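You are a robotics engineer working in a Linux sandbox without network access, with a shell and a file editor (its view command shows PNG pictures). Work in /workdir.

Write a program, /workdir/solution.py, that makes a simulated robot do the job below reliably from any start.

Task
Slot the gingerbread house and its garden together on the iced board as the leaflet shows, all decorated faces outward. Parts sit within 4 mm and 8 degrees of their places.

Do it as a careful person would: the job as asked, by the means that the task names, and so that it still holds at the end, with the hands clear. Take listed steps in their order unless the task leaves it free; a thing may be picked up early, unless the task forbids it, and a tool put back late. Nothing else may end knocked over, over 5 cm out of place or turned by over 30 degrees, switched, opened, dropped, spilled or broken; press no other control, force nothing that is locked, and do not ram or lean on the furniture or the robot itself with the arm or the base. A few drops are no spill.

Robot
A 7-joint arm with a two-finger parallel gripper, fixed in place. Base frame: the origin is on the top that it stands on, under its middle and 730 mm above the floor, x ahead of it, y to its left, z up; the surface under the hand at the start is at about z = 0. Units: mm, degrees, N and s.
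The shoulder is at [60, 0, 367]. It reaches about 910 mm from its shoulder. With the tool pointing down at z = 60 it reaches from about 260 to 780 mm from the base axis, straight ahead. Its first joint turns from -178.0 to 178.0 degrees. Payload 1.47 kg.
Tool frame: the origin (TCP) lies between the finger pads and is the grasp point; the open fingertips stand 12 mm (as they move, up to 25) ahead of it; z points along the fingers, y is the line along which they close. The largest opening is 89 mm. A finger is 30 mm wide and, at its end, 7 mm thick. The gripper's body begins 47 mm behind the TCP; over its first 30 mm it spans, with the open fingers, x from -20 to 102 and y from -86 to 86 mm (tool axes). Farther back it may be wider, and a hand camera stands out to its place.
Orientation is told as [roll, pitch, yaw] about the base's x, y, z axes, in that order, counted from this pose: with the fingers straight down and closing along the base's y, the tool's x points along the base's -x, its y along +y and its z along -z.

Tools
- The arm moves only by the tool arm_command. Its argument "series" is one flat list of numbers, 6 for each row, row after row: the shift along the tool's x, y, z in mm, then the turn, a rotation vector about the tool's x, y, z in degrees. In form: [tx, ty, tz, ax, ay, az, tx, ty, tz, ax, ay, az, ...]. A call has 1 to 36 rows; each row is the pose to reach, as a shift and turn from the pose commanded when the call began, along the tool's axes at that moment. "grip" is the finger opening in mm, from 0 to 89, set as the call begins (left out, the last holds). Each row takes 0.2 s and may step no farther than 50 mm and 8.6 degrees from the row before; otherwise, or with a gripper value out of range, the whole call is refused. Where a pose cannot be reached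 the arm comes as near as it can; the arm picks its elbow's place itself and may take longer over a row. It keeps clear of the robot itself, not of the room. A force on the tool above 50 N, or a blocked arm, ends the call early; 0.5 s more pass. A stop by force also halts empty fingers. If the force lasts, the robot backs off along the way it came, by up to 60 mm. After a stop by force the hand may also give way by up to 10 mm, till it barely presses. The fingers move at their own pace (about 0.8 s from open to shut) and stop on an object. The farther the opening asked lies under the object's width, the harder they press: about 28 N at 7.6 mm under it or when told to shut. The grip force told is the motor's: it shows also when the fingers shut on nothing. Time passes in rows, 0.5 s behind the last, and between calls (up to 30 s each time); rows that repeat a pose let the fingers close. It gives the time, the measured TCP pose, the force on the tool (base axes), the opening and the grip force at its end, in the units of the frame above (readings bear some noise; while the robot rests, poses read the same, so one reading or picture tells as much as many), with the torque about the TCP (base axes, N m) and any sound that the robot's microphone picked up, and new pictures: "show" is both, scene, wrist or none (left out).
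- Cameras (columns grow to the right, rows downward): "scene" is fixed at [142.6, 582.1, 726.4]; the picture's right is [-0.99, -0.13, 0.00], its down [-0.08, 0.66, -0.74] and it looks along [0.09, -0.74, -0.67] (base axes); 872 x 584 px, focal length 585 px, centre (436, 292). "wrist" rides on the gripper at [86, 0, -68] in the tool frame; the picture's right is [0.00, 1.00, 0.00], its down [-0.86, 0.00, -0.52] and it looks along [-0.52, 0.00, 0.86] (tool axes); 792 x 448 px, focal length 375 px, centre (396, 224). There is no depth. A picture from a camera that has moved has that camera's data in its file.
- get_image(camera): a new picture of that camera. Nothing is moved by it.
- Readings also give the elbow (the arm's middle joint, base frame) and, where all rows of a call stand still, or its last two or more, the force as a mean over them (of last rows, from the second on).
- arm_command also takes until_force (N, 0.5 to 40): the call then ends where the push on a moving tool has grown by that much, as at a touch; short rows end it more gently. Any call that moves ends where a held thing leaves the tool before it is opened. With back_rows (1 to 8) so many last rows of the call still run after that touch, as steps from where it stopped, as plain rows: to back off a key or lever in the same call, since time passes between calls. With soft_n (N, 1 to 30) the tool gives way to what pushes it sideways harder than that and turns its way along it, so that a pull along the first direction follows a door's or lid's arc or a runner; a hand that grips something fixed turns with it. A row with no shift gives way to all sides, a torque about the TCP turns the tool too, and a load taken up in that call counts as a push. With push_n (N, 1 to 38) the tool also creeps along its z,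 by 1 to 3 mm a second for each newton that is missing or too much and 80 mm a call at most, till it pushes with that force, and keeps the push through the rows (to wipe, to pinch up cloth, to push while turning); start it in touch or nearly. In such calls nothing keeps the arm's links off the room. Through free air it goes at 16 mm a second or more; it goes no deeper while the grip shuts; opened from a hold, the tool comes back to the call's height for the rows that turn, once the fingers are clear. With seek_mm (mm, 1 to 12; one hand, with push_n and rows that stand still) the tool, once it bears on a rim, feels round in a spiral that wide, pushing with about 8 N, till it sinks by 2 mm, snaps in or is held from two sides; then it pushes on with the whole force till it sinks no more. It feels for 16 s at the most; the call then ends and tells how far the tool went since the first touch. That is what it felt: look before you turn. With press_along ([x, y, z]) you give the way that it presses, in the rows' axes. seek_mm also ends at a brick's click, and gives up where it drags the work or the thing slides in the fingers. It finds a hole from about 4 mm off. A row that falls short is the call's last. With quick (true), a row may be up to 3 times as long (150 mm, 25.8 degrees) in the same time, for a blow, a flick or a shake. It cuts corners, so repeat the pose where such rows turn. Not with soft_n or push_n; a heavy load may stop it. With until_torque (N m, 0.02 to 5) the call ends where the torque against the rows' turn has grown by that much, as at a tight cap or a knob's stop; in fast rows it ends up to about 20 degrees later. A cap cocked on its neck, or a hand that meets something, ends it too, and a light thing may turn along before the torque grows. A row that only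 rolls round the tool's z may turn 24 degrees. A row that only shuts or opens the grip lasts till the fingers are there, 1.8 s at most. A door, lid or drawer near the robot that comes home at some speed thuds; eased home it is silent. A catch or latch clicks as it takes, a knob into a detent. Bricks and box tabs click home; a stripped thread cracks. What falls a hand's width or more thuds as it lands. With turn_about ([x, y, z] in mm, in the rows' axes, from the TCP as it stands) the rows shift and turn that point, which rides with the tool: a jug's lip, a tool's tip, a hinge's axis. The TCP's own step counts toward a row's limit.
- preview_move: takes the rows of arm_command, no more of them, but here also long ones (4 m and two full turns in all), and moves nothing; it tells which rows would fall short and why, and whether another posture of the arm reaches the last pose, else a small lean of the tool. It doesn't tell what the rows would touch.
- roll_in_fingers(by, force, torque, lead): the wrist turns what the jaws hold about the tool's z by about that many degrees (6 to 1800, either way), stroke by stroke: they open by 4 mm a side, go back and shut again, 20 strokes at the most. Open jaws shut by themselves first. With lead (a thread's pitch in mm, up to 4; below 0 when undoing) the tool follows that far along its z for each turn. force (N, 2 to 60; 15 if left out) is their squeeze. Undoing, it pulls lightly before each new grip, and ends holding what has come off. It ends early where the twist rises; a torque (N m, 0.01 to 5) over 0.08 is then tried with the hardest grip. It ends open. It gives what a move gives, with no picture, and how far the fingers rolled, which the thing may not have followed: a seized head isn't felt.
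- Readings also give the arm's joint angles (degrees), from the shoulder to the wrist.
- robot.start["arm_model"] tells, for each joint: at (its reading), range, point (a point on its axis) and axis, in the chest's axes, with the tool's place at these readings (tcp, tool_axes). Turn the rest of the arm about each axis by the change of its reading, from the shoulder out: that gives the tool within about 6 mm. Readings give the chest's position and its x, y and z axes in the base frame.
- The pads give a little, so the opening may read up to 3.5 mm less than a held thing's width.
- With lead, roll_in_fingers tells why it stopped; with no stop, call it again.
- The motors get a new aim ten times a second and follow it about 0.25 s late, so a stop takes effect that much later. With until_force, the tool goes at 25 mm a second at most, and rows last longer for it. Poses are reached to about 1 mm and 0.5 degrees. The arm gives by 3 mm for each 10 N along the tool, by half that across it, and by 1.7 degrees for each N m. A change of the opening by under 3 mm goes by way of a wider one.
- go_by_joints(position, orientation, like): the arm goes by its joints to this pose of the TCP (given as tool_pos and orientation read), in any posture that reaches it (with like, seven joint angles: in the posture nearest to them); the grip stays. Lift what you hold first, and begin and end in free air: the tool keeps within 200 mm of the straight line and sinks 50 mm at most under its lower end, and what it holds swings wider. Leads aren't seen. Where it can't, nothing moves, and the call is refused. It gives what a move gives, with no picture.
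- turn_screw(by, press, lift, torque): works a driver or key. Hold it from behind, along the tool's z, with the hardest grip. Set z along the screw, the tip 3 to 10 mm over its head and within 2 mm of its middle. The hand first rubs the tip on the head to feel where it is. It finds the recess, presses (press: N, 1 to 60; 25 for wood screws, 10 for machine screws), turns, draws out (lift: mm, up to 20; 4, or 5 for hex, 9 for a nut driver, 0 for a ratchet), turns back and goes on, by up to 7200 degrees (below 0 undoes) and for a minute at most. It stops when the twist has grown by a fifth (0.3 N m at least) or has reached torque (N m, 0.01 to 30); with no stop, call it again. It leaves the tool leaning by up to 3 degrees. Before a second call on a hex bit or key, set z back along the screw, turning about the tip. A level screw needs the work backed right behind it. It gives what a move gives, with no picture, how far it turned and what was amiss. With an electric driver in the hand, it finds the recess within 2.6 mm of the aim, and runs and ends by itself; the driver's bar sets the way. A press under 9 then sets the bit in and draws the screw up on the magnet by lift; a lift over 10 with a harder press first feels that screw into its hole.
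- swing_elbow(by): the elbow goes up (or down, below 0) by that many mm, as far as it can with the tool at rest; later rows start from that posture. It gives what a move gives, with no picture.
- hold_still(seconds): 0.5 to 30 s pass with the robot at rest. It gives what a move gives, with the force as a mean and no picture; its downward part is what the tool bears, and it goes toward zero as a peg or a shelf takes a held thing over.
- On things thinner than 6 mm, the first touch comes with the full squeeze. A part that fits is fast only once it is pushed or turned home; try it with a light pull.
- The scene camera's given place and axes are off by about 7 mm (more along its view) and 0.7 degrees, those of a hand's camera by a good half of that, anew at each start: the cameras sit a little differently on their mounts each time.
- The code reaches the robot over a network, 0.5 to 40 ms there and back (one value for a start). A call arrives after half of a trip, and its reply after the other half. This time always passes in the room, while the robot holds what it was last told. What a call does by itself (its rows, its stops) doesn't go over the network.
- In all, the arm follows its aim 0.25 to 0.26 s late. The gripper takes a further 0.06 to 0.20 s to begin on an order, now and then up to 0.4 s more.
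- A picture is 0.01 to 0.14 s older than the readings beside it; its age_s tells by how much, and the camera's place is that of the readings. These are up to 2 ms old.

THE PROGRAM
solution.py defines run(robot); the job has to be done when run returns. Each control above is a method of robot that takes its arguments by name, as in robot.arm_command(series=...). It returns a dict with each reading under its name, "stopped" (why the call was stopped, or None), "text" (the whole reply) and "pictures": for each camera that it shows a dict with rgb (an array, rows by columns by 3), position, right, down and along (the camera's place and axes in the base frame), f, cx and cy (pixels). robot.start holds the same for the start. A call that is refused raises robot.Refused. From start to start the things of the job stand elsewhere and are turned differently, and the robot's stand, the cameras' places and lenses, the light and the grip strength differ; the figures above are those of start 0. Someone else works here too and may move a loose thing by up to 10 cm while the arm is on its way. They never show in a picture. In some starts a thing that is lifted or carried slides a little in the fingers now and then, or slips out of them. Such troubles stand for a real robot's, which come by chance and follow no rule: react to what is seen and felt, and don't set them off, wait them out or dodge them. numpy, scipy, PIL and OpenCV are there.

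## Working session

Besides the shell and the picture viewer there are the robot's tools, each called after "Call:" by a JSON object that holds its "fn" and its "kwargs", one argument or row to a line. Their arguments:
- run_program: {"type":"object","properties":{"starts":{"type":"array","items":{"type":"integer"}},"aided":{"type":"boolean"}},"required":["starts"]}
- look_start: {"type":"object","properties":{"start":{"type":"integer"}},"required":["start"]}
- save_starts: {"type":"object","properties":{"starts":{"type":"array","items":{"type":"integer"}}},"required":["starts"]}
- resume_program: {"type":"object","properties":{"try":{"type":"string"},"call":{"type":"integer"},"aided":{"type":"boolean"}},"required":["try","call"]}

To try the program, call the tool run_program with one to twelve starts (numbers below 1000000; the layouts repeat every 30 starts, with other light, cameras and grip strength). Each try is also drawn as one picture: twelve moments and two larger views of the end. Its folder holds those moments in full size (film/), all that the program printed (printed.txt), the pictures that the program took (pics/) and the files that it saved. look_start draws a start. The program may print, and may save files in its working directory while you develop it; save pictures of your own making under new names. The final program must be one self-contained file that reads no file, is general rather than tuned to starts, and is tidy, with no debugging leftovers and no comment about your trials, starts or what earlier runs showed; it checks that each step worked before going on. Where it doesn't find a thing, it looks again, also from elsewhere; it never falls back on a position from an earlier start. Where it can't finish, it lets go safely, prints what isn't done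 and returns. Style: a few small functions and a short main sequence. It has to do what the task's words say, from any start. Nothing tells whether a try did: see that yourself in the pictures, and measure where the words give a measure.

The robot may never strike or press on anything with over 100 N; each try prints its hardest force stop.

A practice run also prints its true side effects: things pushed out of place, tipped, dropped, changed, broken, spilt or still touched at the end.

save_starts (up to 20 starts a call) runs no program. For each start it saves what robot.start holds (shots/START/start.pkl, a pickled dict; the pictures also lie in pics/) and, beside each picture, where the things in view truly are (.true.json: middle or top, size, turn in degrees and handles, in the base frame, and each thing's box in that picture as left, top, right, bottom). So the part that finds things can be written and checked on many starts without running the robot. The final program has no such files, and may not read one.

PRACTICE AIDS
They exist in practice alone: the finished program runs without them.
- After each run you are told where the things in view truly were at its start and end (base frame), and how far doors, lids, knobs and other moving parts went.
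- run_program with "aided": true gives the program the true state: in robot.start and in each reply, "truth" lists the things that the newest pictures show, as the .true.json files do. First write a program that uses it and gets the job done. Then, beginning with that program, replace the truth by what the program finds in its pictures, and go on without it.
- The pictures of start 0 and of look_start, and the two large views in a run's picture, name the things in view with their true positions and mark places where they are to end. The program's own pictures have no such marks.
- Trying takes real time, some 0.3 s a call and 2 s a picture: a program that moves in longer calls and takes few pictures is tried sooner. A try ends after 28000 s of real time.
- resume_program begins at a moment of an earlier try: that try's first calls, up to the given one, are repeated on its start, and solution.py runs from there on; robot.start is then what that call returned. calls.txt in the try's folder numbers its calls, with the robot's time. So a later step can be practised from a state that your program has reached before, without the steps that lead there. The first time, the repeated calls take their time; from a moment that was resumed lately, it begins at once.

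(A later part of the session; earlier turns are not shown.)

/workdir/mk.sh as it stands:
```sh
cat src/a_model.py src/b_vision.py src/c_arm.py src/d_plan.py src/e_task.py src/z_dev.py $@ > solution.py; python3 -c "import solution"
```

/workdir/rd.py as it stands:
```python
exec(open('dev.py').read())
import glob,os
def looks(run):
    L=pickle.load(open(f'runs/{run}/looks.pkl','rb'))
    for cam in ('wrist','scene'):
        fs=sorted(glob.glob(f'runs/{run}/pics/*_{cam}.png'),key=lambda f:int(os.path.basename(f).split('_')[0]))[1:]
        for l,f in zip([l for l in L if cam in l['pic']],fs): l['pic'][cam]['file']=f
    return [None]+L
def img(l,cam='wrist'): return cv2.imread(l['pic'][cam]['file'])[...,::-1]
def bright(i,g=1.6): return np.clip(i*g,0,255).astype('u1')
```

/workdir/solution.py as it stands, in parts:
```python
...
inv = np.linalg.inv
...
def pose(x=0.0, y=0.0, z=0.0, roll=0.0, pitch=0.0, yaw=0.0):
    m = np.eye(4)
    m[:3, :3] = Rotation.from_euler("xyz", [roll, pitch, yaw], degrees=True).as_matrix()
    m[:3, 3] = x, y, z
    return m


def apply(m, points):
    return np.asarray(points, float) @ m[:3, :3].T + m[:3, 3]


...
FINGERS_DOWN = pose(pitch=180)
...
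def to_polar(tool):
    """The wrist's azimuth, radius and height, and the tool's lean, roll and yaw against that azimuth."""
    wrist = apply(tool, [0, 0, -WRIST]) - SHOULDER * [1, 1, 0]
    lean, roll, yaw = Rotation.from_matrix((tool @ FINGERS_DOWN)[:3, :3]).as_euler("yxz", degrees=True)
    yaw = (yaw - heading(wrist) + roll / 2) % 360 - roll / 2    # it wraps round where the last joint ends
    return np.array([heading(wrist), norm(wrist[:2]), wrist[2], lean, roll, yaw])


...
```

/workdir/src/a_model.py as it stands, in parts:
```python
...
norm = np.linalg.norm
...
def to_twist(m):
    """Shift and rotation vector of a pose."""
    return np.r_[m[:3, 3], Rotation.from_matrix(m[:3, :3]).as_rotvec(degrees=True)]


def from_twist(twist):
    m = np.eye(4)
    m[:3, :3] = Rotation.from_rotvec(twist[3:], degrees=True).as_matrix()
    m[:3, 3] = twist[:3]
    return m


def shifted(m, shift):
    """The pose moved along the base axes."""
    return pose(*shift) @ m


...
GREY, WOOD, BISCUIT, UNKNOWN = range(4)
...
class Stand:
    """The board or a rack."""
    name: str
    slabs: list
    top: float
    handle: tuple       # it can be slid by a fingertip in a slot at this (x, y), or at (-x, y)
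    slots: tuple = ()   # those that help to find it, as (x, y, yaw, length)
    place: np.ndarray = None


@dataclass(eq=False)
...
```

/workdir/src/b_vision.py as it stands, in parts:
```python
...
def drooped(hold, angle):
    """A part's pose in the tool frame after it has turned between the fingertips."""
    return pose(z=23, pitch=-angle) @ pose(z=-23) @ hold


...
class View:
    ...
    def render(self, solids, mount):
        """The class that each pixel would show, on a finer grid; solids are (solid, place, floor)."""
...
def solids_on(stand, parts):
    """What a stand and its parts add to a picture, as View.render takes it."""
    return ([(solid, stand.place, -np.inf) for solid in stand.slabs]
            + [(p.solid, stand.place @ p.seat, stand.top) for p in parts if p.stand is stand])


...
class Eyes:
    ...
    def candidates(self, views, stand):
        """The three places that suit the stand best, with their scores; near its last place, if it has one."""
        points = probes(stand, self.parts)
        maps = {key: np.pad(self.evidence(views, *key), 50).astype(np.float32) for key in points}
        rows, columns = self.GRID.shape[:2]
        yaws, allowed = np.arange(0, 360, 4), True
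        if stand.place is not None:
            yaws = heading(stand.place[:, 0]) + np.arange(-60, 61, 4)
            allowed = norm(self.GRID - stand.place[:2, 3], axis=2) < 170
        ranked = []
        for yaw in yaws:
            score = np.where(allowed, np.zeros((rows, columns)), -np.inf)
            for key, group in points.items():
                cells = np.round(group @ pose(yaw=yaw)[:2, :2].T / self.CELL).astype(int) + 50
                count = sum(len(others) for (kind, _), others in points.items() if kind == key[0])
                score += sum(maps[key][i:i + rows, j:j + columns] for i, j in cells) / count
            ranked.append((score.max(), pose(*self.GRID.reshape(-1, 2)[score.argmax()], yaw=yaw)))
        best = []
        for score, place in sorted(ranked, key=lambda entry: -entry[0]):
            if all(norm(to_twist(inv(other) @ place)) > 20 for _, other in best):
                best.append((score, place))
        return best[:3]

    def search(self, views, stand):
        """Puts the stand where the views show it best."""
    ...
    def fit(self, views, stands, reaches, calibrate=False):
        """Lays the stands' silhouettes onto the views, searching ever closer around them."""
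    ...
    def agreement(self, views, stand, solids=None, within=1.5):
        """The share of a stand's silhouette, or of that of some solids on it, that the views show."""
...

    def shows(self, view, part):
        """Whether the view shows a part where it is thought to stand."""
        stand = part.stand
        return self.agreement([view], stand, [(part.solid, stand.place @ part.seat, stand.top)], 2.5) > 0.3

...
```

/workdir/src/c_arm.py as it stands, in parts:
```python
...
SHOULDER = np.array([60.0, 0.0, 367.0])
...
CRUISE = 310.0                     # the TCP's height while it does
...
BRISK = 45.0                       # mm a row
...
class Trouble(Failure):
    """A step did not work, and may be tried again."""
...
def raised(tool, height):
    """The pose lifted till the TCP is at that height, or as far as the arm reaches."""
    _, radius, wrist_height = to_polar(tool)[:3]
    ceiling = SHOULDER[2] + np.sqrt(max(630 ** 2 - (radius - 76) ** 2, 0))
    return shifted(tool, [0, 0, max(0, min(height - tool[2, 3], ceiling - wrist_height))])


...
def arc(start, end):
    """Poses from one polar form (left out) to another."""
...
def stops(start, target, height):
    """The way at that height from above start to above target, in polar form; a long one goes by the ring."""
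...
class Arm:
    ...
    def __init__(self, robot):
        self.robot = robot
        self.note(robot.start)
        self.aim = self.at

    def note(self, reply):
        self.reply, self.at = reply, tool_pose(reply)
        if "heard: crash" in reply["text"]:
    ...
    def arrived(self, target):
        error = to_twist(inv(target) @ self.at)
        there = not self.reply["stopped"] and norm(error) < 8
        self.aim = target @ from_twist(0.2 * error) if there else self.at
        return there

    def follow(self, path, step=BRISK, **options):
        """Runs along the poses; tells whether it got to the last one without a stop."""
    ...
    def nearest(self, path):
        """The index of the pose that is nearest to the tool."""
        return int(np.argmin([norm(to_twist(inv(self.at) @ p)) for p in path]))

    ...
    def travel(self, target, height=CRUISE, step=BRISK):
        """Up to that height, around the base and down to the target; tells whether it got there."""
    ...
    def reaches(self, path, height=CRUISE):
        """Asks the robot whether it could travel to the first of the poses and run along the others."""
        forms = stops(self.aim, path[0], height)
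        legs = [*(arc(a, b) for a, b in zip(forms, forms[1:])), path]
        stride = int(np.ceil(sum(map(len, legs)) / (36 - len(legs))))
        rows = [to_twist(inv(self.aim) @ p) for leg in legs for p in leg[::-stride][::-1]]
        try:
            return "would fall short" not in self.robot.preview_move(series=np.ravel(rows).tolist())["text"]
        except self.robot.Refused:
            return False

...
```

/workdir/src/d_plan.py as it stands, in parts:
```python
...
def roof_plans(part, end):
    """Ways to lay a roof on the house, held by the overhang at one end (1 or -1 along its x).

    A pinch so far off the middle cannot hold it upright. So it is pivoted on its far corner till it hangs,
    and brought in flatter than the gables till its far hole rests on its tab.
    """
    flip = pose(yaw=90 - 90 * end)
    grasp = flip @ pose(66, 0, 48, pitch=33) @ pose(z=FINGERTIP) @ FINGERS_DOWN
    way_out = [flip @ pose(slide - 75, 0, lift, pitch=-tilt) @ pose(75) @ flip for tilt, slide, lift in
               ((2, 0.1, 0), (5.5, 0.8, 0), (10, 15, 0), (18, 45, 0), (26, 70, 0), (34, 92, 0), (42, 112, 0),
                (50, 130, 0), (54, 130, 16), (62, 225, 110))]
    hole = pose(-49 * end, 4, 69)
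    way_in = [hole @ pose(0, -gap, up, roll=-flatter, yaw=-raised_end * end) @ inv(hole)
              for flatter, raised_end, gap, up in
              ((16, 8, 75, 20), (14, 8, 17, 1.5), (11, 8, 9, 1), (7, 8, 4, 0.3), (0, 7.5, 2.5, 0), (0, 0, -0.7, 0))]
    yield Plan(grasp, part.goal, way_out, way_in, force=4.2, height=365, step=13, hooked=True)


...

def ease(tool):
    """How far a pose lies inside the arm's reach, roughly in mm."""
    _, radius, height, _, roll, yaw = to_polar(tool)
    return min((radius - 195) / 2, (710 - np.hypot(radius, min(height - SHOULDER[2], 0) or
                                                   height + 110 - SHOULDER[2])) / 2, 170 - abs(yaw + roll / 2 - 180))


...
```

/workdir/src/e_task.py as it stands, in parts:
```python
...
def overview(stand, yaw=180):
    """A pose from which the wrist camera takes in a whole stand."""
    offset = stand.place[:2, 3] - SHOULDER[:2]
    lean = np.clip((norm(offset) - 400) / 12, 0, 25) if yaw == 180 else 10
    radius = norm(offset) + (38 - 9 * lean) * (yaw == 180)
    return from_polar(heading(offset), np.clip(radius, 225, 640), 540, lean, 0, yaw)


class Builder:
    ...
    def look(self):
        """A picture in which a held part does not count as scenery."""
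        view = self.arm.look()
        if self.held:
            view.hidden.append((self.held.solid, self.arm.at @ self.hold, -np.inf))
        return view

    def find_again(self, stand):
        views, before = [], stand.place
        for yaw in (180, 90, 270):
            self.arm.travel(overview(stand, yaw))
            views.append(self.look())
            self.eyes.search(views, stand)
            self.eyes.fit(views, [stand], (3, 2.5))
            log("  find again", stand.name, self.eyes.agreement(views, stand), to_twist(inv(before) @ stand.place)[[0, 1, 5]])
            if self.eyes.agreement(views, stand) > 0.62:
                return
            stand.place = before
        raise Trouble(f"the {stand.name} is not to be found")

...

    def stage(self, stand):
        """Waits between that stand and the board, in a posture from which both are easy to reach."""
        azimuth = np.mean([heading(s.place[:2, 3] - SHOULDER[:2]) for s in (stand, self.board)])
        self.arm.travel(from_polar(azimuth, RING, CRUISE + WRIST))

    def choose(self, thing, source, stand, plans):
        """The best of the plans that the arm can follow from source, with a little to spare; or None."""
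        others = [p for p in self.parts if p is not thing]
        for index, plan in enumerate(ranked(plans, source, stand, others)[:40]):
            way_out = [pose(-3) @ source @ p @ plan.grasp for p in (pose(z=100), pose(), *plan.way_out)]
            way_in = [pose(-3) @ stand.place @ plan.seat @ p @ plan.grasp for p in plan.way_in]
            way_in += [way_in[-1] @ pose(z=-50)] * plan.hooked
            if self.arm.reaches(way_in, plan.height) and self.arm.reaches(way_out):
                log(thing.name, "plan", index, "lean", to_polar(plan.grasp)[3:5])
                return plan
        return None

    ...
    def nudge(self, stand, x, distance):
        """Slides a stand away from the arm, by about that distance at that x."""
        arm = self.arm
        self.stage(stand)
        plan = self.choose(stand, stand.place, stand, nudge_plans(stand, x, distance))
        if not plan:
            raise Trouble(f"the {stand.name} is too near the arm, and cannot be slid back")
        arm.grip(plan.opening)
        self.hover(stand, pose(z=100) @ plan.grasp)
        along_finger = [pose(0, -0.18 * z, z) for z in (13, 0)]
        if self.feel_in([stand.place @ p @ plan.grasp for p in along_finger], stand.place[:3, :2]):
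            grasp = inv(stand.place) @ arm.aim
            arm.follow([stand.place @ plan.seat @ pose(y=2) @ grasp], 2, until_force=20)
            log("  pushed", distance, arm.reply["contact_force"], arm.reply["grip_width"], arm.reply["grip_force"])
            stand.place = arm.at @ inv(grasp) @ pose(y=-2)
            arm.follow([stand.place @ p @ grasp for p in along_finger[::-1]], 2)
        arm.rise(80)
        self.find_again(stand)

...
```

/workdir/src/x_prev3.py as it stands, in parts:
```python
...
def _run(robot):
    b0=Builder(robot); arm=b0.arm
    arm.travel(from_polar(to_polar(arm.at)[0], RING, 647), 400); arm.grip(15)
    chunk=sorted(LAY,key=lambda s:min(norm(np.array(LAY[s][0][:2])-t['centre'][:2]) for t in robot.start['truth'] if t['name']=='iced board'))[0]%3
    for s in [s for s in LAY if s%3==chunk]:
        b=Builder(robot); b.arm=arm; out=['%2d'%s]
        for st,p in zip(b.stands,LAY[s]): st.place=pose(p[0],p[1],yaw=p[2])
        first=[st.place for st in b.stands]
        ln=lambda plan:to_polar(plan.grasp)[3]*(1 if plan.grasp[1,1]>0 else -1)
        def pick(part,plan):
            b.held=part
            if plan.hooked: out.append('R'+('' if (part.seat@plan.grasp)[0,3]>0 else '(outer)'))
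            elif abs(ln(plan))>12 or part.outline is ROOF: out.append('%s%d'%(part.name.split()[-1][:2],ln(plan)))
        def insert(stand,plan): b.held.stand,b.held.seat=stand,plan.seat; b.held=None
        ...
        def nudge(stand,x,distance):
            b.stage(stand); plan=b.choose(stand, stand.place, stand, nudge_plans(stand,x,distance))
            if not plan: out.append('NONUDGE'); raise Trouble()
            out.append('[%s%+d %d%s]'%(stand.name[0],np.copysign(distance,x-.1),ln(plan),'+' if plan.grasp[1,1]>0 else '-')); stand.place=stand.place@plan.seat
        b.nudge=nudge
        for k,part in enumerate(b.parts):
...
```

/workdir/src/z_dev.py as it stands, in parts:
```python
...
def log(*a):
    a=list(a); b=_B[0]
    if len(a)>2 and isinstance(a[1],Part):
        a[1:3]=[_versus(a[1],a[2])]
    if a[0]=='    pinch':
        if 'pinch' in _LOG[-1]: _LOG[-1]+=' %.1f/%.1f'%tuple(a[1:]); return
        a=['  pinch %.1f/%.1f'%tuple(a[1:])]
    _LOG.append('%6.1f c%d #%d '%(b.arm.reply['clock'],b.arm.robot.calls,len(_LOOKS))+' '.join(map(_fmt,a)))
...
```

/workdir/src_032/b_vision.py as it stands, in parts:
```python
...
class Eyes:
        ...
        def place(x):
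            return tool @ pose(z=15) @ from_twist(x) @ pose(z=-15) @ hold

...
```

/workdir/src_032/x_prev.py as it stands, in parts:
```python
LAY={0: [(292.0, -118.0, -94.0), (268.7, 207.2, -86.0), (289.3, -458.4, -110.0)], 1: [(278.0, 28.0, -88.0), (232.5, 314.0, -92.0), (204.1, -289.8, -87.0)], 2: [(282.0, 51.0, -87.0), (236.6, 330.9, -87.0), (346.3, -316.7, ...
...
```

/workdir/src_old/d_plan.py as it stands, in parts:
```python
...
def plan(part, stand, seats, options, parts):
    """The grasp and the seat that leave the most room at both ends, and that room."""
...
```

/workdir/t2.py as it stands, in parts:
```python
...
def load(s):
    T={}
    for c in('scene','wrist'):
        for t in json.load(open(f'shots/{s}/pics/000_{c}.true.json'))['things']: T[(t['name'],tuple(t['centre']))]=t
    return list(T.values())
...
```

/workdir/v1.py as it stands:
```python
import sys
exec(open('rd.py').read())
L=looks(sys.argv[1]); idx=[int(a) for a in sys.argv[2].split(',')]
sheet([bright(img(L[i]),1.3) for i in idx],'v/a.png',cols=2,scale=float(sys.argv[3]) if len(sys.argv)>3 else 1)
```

View /workdir/shots/9/pics/000_scene.png

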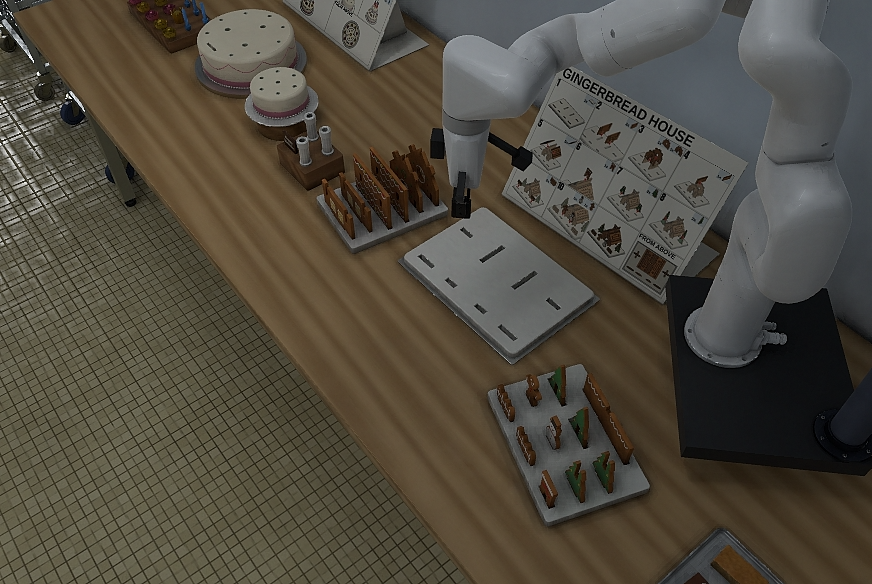

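```bash
cd /workdir && python3 - <<'E'
import json,numpy as np
from solution import *
np.set_printoptions(precision=0,suppress=True)
c=json.load(open('shots/9/pics/000_scene.json')); R=np.array([c['right'],c['down'],c['along']]).T
b=pose(445,-168,yaw=137)
for u,v,z in ((748,163,266),(560,66,266),(663,303,2),(502,195,2)):
    d=R@[(u-c['cx'])/c['f'],(v-c['cy'])/c['f'],1]; p=c['position']+d*(z-c['position'][2])/d[2]; print(p,apply(inv(b),p))
E
```

```text
[  19. -247.  266.] [257. 348. 266.]
[ 341. -500.  266.] [-150.  314.  266.]
[ 113. -142.    2.] [261. 207.   2.]
[ 432. -407.    2.] [-153.  184.    2.]
```

```bash
cd /workdir && cat > t44.py <<'E'
import numpy as np,glob,pickle,re
from solution import *
np.set_printoptions(precision=0,suppress=True,linewidth=160)
rows=[]
for f in sorted(glob.glob('runs/036*/looks.pkl')):
    for i,l in enumerate(pickle.load(open(f,'rb'))):
        p=to_polar(l['at'])
        if p[1]<222: rows.append((p[1],f[14:16],i+1,p,np.array(l['q'])))
for r in sorted(rows,key=lambda r:r[0])[:32]: print(*r[1:])
E
python3 t44.py; python3 - <<'E'
from solution import *
src=pose(103,-260,6,yaw=-79)
for side in (0,180):
  for lean in (-15,15): print(side,lean,to_polar(src@pose(z=54,pitch=lean)@pose(z=25,yaw=side)@FINGERS_DOWN).round())
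E
```

```text
82 72 [-39. 183. 432.   5.   0. 136.] [-18. -60. -35. 181. -41.  57.  69.]
67 41 [  3. 184. 363.  25.  10. 259.] [ 63. -46. -94. 177. -87.  19. -30.]
79 57 [-44. 186. 404. -10.   0. 130.] [  3. -84. -73. 179. -63.  84.  94.]
81 62 [ 38. 187. 318.  45.   0.  50.] [ 36. -22.  -8. 180. -48.  60. 160.]
81 63 [ 37. 187. 355.  45.   0.  51.] [ 69. -46. -44. 178. -57.  90. 165.]
82 64 [ 40. 190. 344.  25.   0.  50.] [ 61. -32. -39. 181. -54.  54. 162.]
82 65 [ 40. 190. 384.  25.   0.  50.] [ 63. -49. -37. 180. -48.  72. 159.]
71 34 [ 39. 192. 282.  33.   0. 231.] [ 121.  -68. -124.  163. -133.   28.   26.]
71 33 [ 39. 193. 382.  33.   0. 231.] [100. -52. -91. 174. -91.  19.   6.]
71 26 [ 39. 193. 282.  33.   0. 231.] [ 121.  -68. -124.  162. -133.   28.   27.]
82 77 [-41. 193. 337.  50.  -0. 311.] [ 12. -78. -98. 179. -46.  74. -92.]
79 58 [ 23. 194. 367. -10.  -0.  70.] [ 66. -37. -69. 180. -60.  29. 145.]
71 25 [ 39. 194. 382.  33.   0. 231.] [100. -52. -91. 174. -90.  19.   6.]
82 76 [-41. 194. 299.  50.   0. 311.] [  18.  -76. -112.  176.  -58.   70.  -93.]
71 63 [-68. 195. 428. -10.   0. 329.] [ -52.  -48.  -28.  180.  -39.   42. -126.]
74 41 [ -3. 195. 363.  25.  10. 273.] [ 57. -64. -97. 176. -83.  39. -47.]
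71 65 [ 43. 196. 430. -10.   0. 229.] [ 64. -56. -31. 178. -35.  67. -26.]
71 64 [ 42. 196. 391. -10.   0. 229.] [ 58. -43. -30. 181. -37.  51. -28.]
79 59 [ 24. 198. 408. -10.   0.  69.] [ 61. -54. -57. 179. -49.  46. 143.]
74 67 [ 46. 200. 396.   5.   0. 231.] [ 94. -64. -72. 177. -70.  61.  -7.]
74 68 [ 46. 202. 434.   5.   0. 231.] [ 92. -70. -60. 175. -58.  68. -10.]
60 61 [ 37. 204. 352.  45.   0.  49.] [ 61. -34. -34. 176. -51.  80. 163.]
75 66 [-34. 205. 338.  50.   0. 307.] [ 24. -75. -97. 177. -44.  67. -91.]
75 65 [-34. 205. 299.  50.   0. 307.] [  16.  -16.  -45.  177.   42.   51. -156.]
82 54 [-41. 207. 447.  -0.   0. 147.] [-42. -49.   1. 177.   1.  52.  32.]
60 60 [ 36. 207. 316.  45.   0.  49.] [ 33. -16.  -5. 177. -46.  59. 161.]
88 60 [-60. 208. 384.  35.  -0. 182.] [-105.  -10.   37.  177.  -24.  -27.   17.]
88 61 [-60. 208. 383.  35.   0. 182.] [-100.   -9.   34.  178.  -20.  -26.   14.]
60 10 [ 58. 210. 430.  -5.   0.  36.] [ 54. -42.   8. 178.  12.  40. 137.]
85 58 [ 48. 212. 367. -10.   0. 222.] [ 44. -25.  -0. 180. -14.  33. -34.]
85 59 [ 48. 214. 404. -10.   0. 222.] [ 45. -38.   1. 178.  -9.  47. -38.]
74 57 [-28. 215. 393.  20.   0. 297.] [ -21.  -35.   -1.  178.   25.   47. -130.]
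0 -15 [-81. 193. 323. -15.   0.   2.]
0 15 [-80. 334. 323.  15.  -0.   1.]
180 -15 [-81. 193. 323.  15.  -0. 182.]
180 15 [-80. 334. 323. -15.   0. 181.]
```

```bash
cd /workdir && python3 v1.py 036_start86 27,31,32,33 0.8
```

```text
(no output)
```

View /workdir/v/a.png

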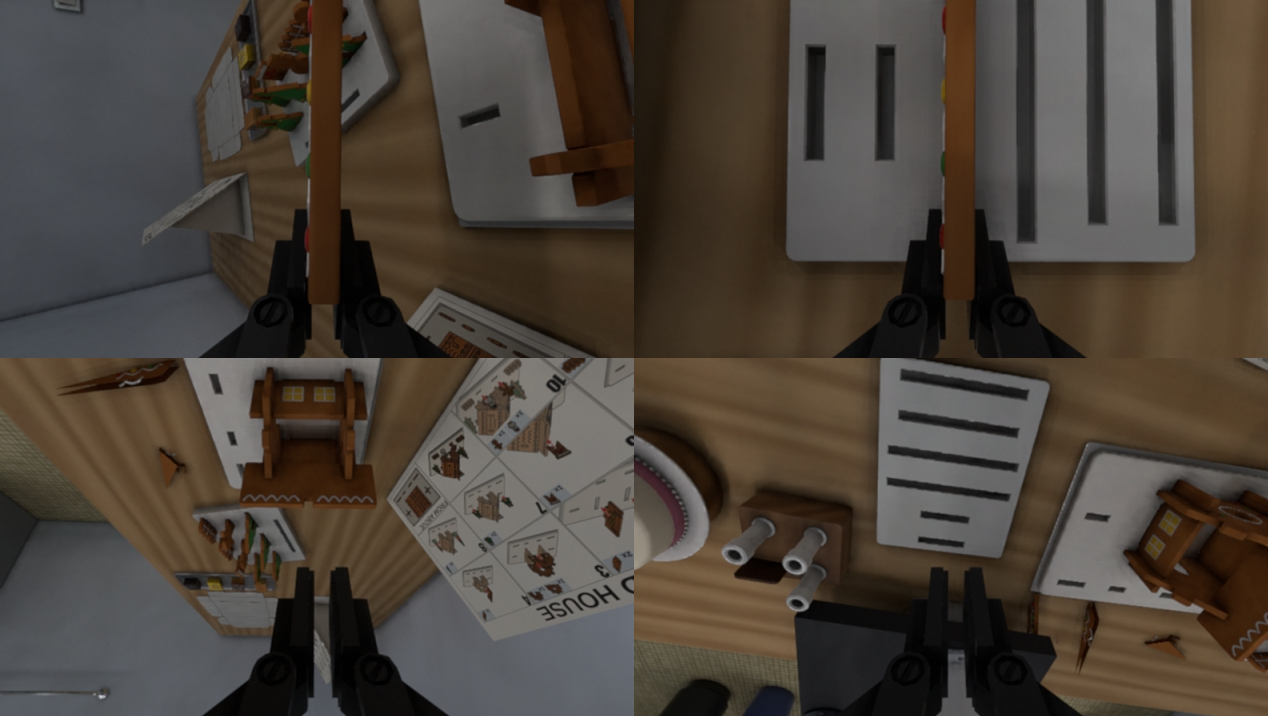

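```bash
cd /workdir && cp -r src src_036 && python3 - <<'E'
import re
def sub(f,a,b):
    s=open(f).read(); assert s.count(a)==1,(f,a,s.count(a)); open(f,'w').write(s.replace(a,b))
A,B,C,D,E=['src/'+n+'.py' for n in ('a_model','b_vision','c_arm','d_plan','e_task')]
# carry height, column check
sub(D,'height=365','height=455')
sub(D,'''def ease(tool):''','''def swings_clear(part, plan, source, stand):
    """Whether the carried part keeps off the arm's own column."""
    start, target = source @ plan.way_out[-1], stand.place @ plan.seat @ plan.way_in[0]
    forms = stops(start @ plan.grasp, target @ plan.grasp, plan.height)
    return all(norm(apply(tool @ inv(plan.grasp), part.solid.points)[:, :2] - SHOULDER[:2], axis=1).min() > 110
               for a, b in zip(forms, forms[1:]) for tool in arc(a, b))


def ease(tool):''')
sub(E,'''            if self.arm.reaches(way_in, plan.height) and self.arm.reaches(way_out):
''','''            if ((thing is stand or swings_clear(thing, plan, source, stand))
                    and self.arm.reaches(way_in, plan.height) and self.arm.reaches(way_out)):
''')
# poses the arm has failed to reach
sub(C,'''        self.aim = self.at

    def note''','''        self.aim = self.at
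        self.missed = []    # poses that it has failed to get to, with nothing in the way

    def note''')
sub(C,'''        self.aim = target @ from_twist(0.2 * error) if there else self.at
''','''        self.aim = target @ from_twist(0.2 * error) if there else self.at
        if not there and "blocked" in (self.reply["stopped"] or "blocked"):
            self.missed.append(target)
''')
sub(C,'''        forms = stops(self.aim, path[0], height)
''','''        if any(apart(p, missed) < 12 for p in path for missed in self.missed):
            return False
        forms = stops(self.aim, path[0], height)
''')
sub(A,'''def shifted(m, shift):''','''def apart(a, b):
    """How far apart two poses are, with a degree counted as a millimetre."""
    return norm(to_twist(inv(a) @ b))


def shifted(m, shift):''')
sub(C,'[norm(to_twist(inv(self.at) @ p)) for p in path]','[apart(self.at, p) for p in path]')
sub(B,'norm(to_twist(inv(other) @ place)) > 20','apart(other, place) > 20')
# look before going down
s=open(E).read(); i=s.index('    def find_again'); j=s.index('    def stage')
s=s[:i]+'''    def find_again(self, stand, height=CRUISE):
        """Finds a stand near its last place, from up to three sides."""
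        views, before = [], stand.place
        for yaw in (180, 90, 270):
            self.arm.travel(raised(overview(stand, yaw), height), height)
            views.append(self.look())
            self.eyes.search(views, stand)
            self.eyes.fit(views, [stand], (3, 2.5))
            log("  find again", stand.name, self.eyes.agreement(views, stand), to_twist(inv(before) @ stand.place)[[0, 1, 5]])
            if self.eyes.agreement(views, stand) > 0.62:
                return
            stand.place = before
        raise Trouble(f"the {stand.name} is not to be found")

    def hover(self, stand, tool, height=CRUISE, step=BRISK):
        """Takes the tool to a pose on a stand, and gives the picture by which it has corrected the stand's place.

        Before it goes down, it looks whether the stand is still there.
        """
        arm = self.arm
        for share in (0.5, 0.35, 0.35):
            target, there = stand.place @ tool, True
            if apart(arm.at, target) > 20:
                if not arm.travel(raised(target, height), height, step):
                    raise Trouble(f"the arm did not get over the {stand.name}")
                view = self.look()
                log("  high", stand.name, self.eyes.covers(view, stand), self.eyes.agreement([view], stand, within=4))
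                there = not self.eyes.covers(view, stand) or self.eyes.agreement([view], stand, within=4) > share
            if there:
                if not arm.follow([target], step):
                    raise Trouble(f"the arm did not get down to the {stand.name}")
                view = self.look()
                if not self.eyes.covers(view, stand) or self.eyes.correct(view, stand, share):
                    return view
            self.find_again(stand, height)
        raise Trouble(f"the {stand.name} is not seen from above")

'''+s[j:]
open(E,'w').write(s)
sub(B,'''    def shows(self, view, part):''','''    def covers(self, view, stand):
        """Whether enough of the stand's place is in the view to judge by."""
        return (view.render(solids_on(stand, []), self.mount) == GREY).mean() > 0.04

    def correct(self, view, stand, share):
        """Corrects the stand's place, provided that the view then shows that share of its silhouette."""
        before = stand.place
        self.fit([view], [stand], (6, 3, 2.5))
        log("  sight", stand.name, self.agreement([view], stand), to_twist(inv(before) @ stand.place)[[0, 1, 5]])
        if self.agreement([view], stand) > share:
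            return True
        stand.place = before
        return False

    def shows(self, view, part):''')
# never slide a stand too far
sub(A,'''    place: np.ndarray = None
''','''    place: np.ndarray = None
    slid: float = 0.0   # how far the arm has slid its middle
''')
sub(E,'''        if not plan:
            raise Trouble(f"the {stand.name} is too near the arm, and cannot be slid back")
''','''        if not plan or stand.slid + plan.seat[1, 3] > 45:
            raise Trouble(f"the {stand.name} is too near the arm, and cannot be slid back")
''')
sub(E,'''            stand.place = arm.at @ inv(grasp) @ pose(y=-2)
''','''            stand.place, stand.slid = arm.at @ inv(grasp) @ pose(y=-2), stand.slid + plan.seat[1, 3]
''')
E
sed -i 's/stand.place=stand.place@plan.seat$/stand.place=stand.place@plan.seat/' src/x_prev3.py; sed -i 's/b=Builder(robot); b.arm=arm; out/b=Builder(robot); b.arm=arm; arm.missed=[]; out/' src/x_prev3.py; sh mk.sh src/x_prev3.py
```

```text
(no output)
```

Call:
{"fn": "run_program", "kwargs": {
  "starts": [0,1,2],
  "aided": true
}}

```text
start 0: the program ran to its end; ended at 246 s after 649 calls; force stops 0; side effects: none; picture: runs/037_start0/film.png
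truly, at the start (base frame, mm): iced board middle [292.0, -118.0, 10.0], turned -94.0 degrees; ridge biscuit middle [357.0, -483.0, 36.0], turned -110.0 degrees; door gable middle [327.0, 212.0, 63.0], turned -86.0 degrees; window gable middle [366.0, 214.0, 63.0], turned -86.0 degrees; chimney biscuit middle [192.0, -513.0, 36.0], turned -110.0 degrees; gingerbread man middle [296.0, -371.0, 44.0], turned -110.0 degrees; snowman biscuit middle [267.0, -450.0, 45.0], turned -110.0 degrees; wall biscuit middle [171.0, 201.0, 43.0], turned -86.0 degrees; roof biscuit middle [249.0, 206.0, 56.0], turned -86.0 degrees; forked tree biscuit middle [237.0, -530.0, 47.0], turned -110.0 degrees; pointed tree biscuit middle [341.0, -387.0, 51.0], turned -110.0 degrees; fence biscuit middle [251.0, -354.0, 30.0], turned -110.0 degrees; wall biscuit middle [210.0, 204.0, 43.0], turned -86.0 degrees; roof biscuit middle [288.0, 209.0, 56.0], turned -86.0 degrees; forked tree biscuit middle [282.0, -547.0, 47.0], turned -110.0 degrees; pointed tree biscuit middle [312.0, -467.0, 51.0], turned -110.0 degrees
truly, at the end (base frame, mm): iced board middle [292.0, -118.0, 10.0], turned -94.0 degrees; ridge biscuit middle [357.0, -483.0, 36.0], turned -110.0 degrees; door gable middle [327.0, 212.0, 63.0], turned -86.0 degrees; window gable middle [366.0, 214.0, 63.0], turned -86.0 degrees; chimney biscuit middle [192.0, -513.0, 36.0], turned -110.0 degrees; gingerbread man middle [296.0, -371.0, 44.0], turned -110.0 degrees; snowman biscuit middle [267.0, -450.0, 45.0], turned -110.0 degrees; wall biscuit middle [171.0, 201.0, 43.0], turned -86.0 degrees; roof biscuit middle [249.0, 206.0, 56.0], turned -86.0 degrees; forked tree biscuit middle [237.0, -530.0, 47.0], turned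 -110.0 degrees; pointed tree biscuit middle [341.0, -387.0, 51.0], turned -110.0 degrees; fence biscuit middle [251.0, -354.0, 30.0], turned -110.0 degrees; wall biscuit middle [210.0, 204.0, 43.0], turned -86.0 degrees; roof biscuit middle [288.0, 209.0, 56.0], turned -86.0 degrees; forked tree biscuit middle [282.0, -547.0, 47.0], turned -110.0 degrees; pointed tree biscuit middle [312.0, -467.0, 51.0], turned -110.0 degrees
 0 ri14 R ro0 R fe34 ma-44 | moved [0, 0, 0]
 3 ri15 R ro0 R [b+26 24+] fe-24 ma-15 sn40 | moved [14, 0, 0]
 6 ri19 R ro-10 R [b+34 34+] fe-14 fe19 | moved [19, 0, 0]
 9 wa24 wa14 ri19 R ro14 R | moved [0, 0, 0]
12 ri19 R ro-10 R [b+20 24+] fe-19 fe14 | moved [11, 0, 0]
15 ri19 R ro0 R [s-53 -25+] fe19 fe39 sn49 | moved [0, 0, 34]
18 ga19 ri15 R ro0 R [b-21 -25+] fe-19 fe-19 ma-34 sn20 | moved [12, 0, 0]
21 ri19 R ro0 R [b-34 -25+] fe-39 ma-44 | moved [19, 0, 0]
24 ri19 R R [b+15 24+] fe-14 fe19 | moved [8, 0, 0]
27 ga-19 ri15 R ro0 R [b+17 24+] fe-14 fe-19 ma-25 sn25 | moved [10, 0, 0]
cpu 68 clock 242.4 last:  242.4 c649 #0 snowman plan 0 lean [-25.00 0.00]

start 1: the program ran to its end; ended at 267 s after 779 calls; force stops 0; side effects: none; picture: runs/037_start1/film.png
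truly, at the start (base frame, mm): iced board middle [278.0, 28.0, 10.0], turned -88.0 degrees; ridge biscuit middle [276.0, -286.0, 36.0], turned -87.0 degrees; door gable middle [291.0, 312.0, 63.0], turned -92.0 degrees; chimney biscuit middle [137.0, -380.0, 36.0], turned -87.0 degrees; gingerbread man middle [175.0, -207.0, 44.0], turned -87.0 degrees; snowman biscuit middle [180.0, -292.0, 45.0], turned -87.0 degrees; wall biscuit middle [135.0, 317.0, 43.0], turned -92.0 degrees; roof biscuit middle [213.0, 314.0, 56.0], turned -92.0 degrees; forked tree biscuit middle [185.0, -377.0, 47.0], turned -87.0 degrees; pointed tree biscuit middle [223.0, -204.0, 51.0], turned -87.0 degrees; fence biscuit middle [127.0, -210.0, 30.0], turned -87.0 degrees; wall biscuit middle [174.0, 316.0, 43.0], turned -92.0 degrees; roof biscuit middle [252.0, 313.0, 56.0], turned -92.0 degrees; forked tree biscuit middle [233.0, -374.0, 47.0], turned -87.0 degrees; pointed tree biscuit middle [228.0, -289.0, 51.0], turned -87.0 degrees; fence biscuit middle [132.0, -295.0, 30.0], turned -87.0 degrees
truly, at the end (base frame, mm): iced board middle [278.0, 28.0, 10.0], turned -88.0 degrees; ridge biscuit middle [276.0, -286.0, 36.0], turned -87.0 degrees; door gable middle [291.0, 312.0, 63.0], turned -92.0 degrees; window gable middle [330.0, 310.0, 63.0], turned -92.0 degrees; chimney biscuit middle [137.0, -380.0, 36.0], turned -87.0 degrees; gingerbread man middle [175.0, -207.0, 44.0], turned -87.0 degrees; snowman biscuit middle [180.0, -292.0, 45.0], turned -87.0 degrees; wall biscuit middle [135.0, 317.0, 43.0], turned -92.0 degrees; roof biscuit middle [213.0, 314.0, 56.0], turned -92.0 degrees; forked tree biscuit middle [185.0, -377.0, 47.0], turned -87.0 degrees;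 pointed tree biscuit middle [223.0, -204.0, 51.0], turned -87.0 degrees; fence biscuit middle [127.0, -210.0, 30.0], turned -87.0 degrees; wall biscuit middle [174.0, 316.0, 43.0], turned -92.0 degrees; roof biscuit middle [252.0, 313.0, 56.0], turned -92.0 degrees; forked tree biscuit middle [233.0, -374.0, 47.0], turned -87.0 degrees; pointed tree biscuit middle [228.0, -289.0, 51.0], turned -87.0 degrees
 1 ga-19 ri15 R ro0 R [b-15 -25+] [b+5 24+] fe-14 sn35 | moved [12, 0, 0]
 4 ri19 R ro-10 R [b+37 34+] [b-7 -25+] fe-14 fe19 | moved [27, 0, 0]
 7 ri19 R ro0 R [b+43 24+] [s-50 24+] fe24 fe19 ma-39 | moved [24, 0, 31]
10 wa-19 ga14 ri15 R ro0 R [b-35 -25+] fe-24 fe-19 ma-34 sn20 | moved [20, 0, 0]
13 ga24 ga19 ri19 ro0 R R fe-35 [s-30 24+] fe24 | moved [0, 0, 30]
16 ri15 R ro-10 R fe20 sn34 | moved [0, 0, 0]
19 ri19 R ro-10 R fe-34 ma-34 | moved [0, 0, 0]
22 ri15 R ro-10 R [b-25 -25+] [b+14 24+] fe30 [s-12 25-] [s-12 25-] [s-12 24+] sn49 | moved [22, 0, 22]
25 ga24 ri15 R ro0 R [b-38 -25+] [b+13 24+] fe-19 ma-15 sn30 | moved [29, 0, 0]
28 ri15 ro-10 R(outer) R(outer) fe-14 fe-19 ma-34 sn20 | moved [0, 0, 0]
cpu 77 clock 263.1 last:  263.1 c779 #0 snowman plan 0 lean [-20.00 0.00]

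start 2: the program ran to its end; ended at 256 s after 596 calls; force stops 0; side effects: none; picture: runs/037_start2/film.png
truly, at the start (base frame, mm): iced board middle [282.0, 51.0, 10.0], turned -87.0 degrees; ridge biscuit middle [417.0, -303.0, 36.0], turned -79.0 degrees; door gable middle [296.0, 334.0, 63.0], turned -87.0 degrees; window gable middle [334.0, 336.0, 63.0], turned -87.0 degrees; chimney biscuit middle [291.0, -413.0, 36.0], turned -79.0 degrees; gingerbread man middle [307.0, -237.0, 44.0], turned -79.0 degrees; snowman biscuit middle [323.0, -320.0, 45.0], turned -79.0 degrees; wall biscuit middle [140.0, 326.0, 43.0], turned -87.0 degrees; roof biscuit middle [218.0, 330.0, 56.0], turned -87.0 degrees; forked tree biscuit middle [339.0, -404.0, 47.0], turned -79.0 degrees; pointed tree biscuit middle [354.0, -228.0, 51.0], turned -79.0 degrees; fence biscuit middle [260.0, -246.0, 30.0], turned -79.0 degrees; wall biscuit middle [179.0, 328.0, 43.0], turned -87.0 degrees; roof biscuit middle [257.0, 332.0, 56.0], turned -87.0 degrees; forked tree biscuit middle [386.0, -395.0, 47.0], turned -79.0 degrees; pointed tree biscuit middle [370.0, -312.0, 51.0], turned -79.0 degrees
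truly, at the end (base frame, mm): iced board middle [282.0, 51.0, 10.0], turned -87.0 degrees; ridge biscuit middle [417.0, -303.0, 36.0], turned -79.0 degrees; door gable middle [296.0, 334.0, 63.0], turned -87.0 degrees; window gable middle [334.0, 336.0, 63.0], turned -87.0 degrees; chimney biscuit middle [291.0, -413.0, 36.0], turned -79.0 degrees; gingerbread man middle [307.0, -237.0, 44.0], turned -79.0 degrees; snowman biscuit middle [323.0, -320.0, 45.0], turned -79.0 degrees; wall biscuit middle [140.0, 326.0, 43.0], turned -87.0 degrees; roof biscuit middle [218.0, 330.0, 56.0], turned -87.0 degrees; forked tree biscuit middle [339.0, -404.0, 47.0], turned -79.0 degrees; pointed tree biscuit middle [354.0, -228.0, 51.0], turned -79.0 degrees; fence biscuit middle [260.0, -246.0, 30.0], turned -79.0 degrees; wall biscuit middle [179.0, 328.0, 43.0], turned -87.0 degrees; roof biscuit middle [257.0, 332.0, 56.0], turned -87.0 degrees; forked tree biscuit middle [386.0, -395.0, 47.0], turned -79.0 degrees; pointed tree biscuit middle [370.0, -312.0, 51.0], turned -79.0 degrees
 2 ri15 R ro0 R [b-13 -25+] fe-24 ma-34 sn39 | moved [7, 0, 0]
 5 ga-14 ri15 R ro0 R [b+42 24+] fe-19 ma-15 sn35 | moved [24, 0, 0]
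 8 ri19 R ro0 R [b+23 24+] fe34 fe19 ma-15 | moved [13, 0, 0]
11 ga29 ri15 R ro-5 R [b-32 -25+] fe25 sn40 | moved [18, 0, 0]
14 ri19 R ro-10 R [b+50 24+] [b-7 -25+] fe-24 fe19 | moved [34, 0, 0]
17 ri19 R R fe14 | moved [0, 0, 0]
20 ri19 R ro-10 R [b+24 24+] [b-10 -25+] fe-19 | moved [22, 0, 0]
23 ga14 ri15 R ro0 R [b-7 -25+] fe-24 fe-19 ma-44 sn20 | moved [4, 0, 0]
26 wa-24 ri-19 R ro0 R | moved [0, 0, 0]
29 ri19 R ro0 R fe24 [s-12 24+] [s-12 24+] | moved [0, 0, 15]
cpu 63 clock 244.5 last:  244.5 c596 #0 snowman plan 0 lean [-10.00 0.00]
```

```bash
cd /workdir && sed -i 's/part.solid.points)\[:, :2\] - SHOULDER/part.solid.points[::4])[:, :2] - SHOULDER/' src/d_plan.py && (head -1 src/x_prev.py; cat <<'E'
FAULTS={1:{'left wall':'rack','window gable':'board','right roof':'board','left fence':'board'},
 5:{'right wall':'back','door gable':'back','right roof':'back','chimney':'back'},
 10:{'left wall':'down','window gable':'turn','ridge':'turn','right roof':'down','left forked tree':'turn','left pointed tree':'down'},
 18:{'right wall':'turn','door gable':'down','left roof':'turn','chimney':'turn','gingerbread man':'turn','right fence':'down'},
 4:{'ridge':'rack','left roof':'rack','chimney':'board','right pointed tree':'back','left fence':'back'},
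 8:{'right roof':'back','left roof':'board','left pointed tree':'turn','snowman':'down'}}
_F={}; _run0=_run; _hover=Builder.hover; _insert=Builder.insert; _pick=Builder.pick
def _run(robot):
    t=[t for t in robot.start['truth'] if t['name']=='iced board'][0]
    _F.update(FAULTS.get(min(LAY,key=lambda s:norm(np.array(LAY[s][0][:2])-t['centre'][:2])),{}))
    _run0(robot)
_rng=np.random.default_rng(3)
def _move(st):
    a=_rng.uniform(0,6.28); st.place=st.place@pose(85*np.cos(a),85*np.sin(a),yaw=_rng.uniform(-15,15)); log('FAULT moved',st.name)
def _p(b,part,plan):
    if _F.get(part.name)=='rack': del _F[part.name]; _move(part.stand)
    _pick(b,part,plan)
def _ins(b,stand,plan):
    f=_F.pop(b.held.name,None) if stand is b.board else None
    if f=='board': _move(stand)
    if f=='back':
        b.hover(stand,plan.seat@plan.way_in[0]@inv(b.hold),plan.height,plan.step); log('FAULT back'); raise Trouble('test')
    if f=='down': b.hold=inv(b.arm.at)@shifted(b.arm.at@b.hold,[0,0,5]); log('FAULT down')
    if f=='turn': b.hold=drooped(b.hold,6); log('FAULT turn')
    _insert(b,stand,plan)
Builder.pick=_p; Builder.insert=_ins
E
) > src/x_fault.py && sh mk.sh src/x_fault.py
```

```text
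(no output)
```

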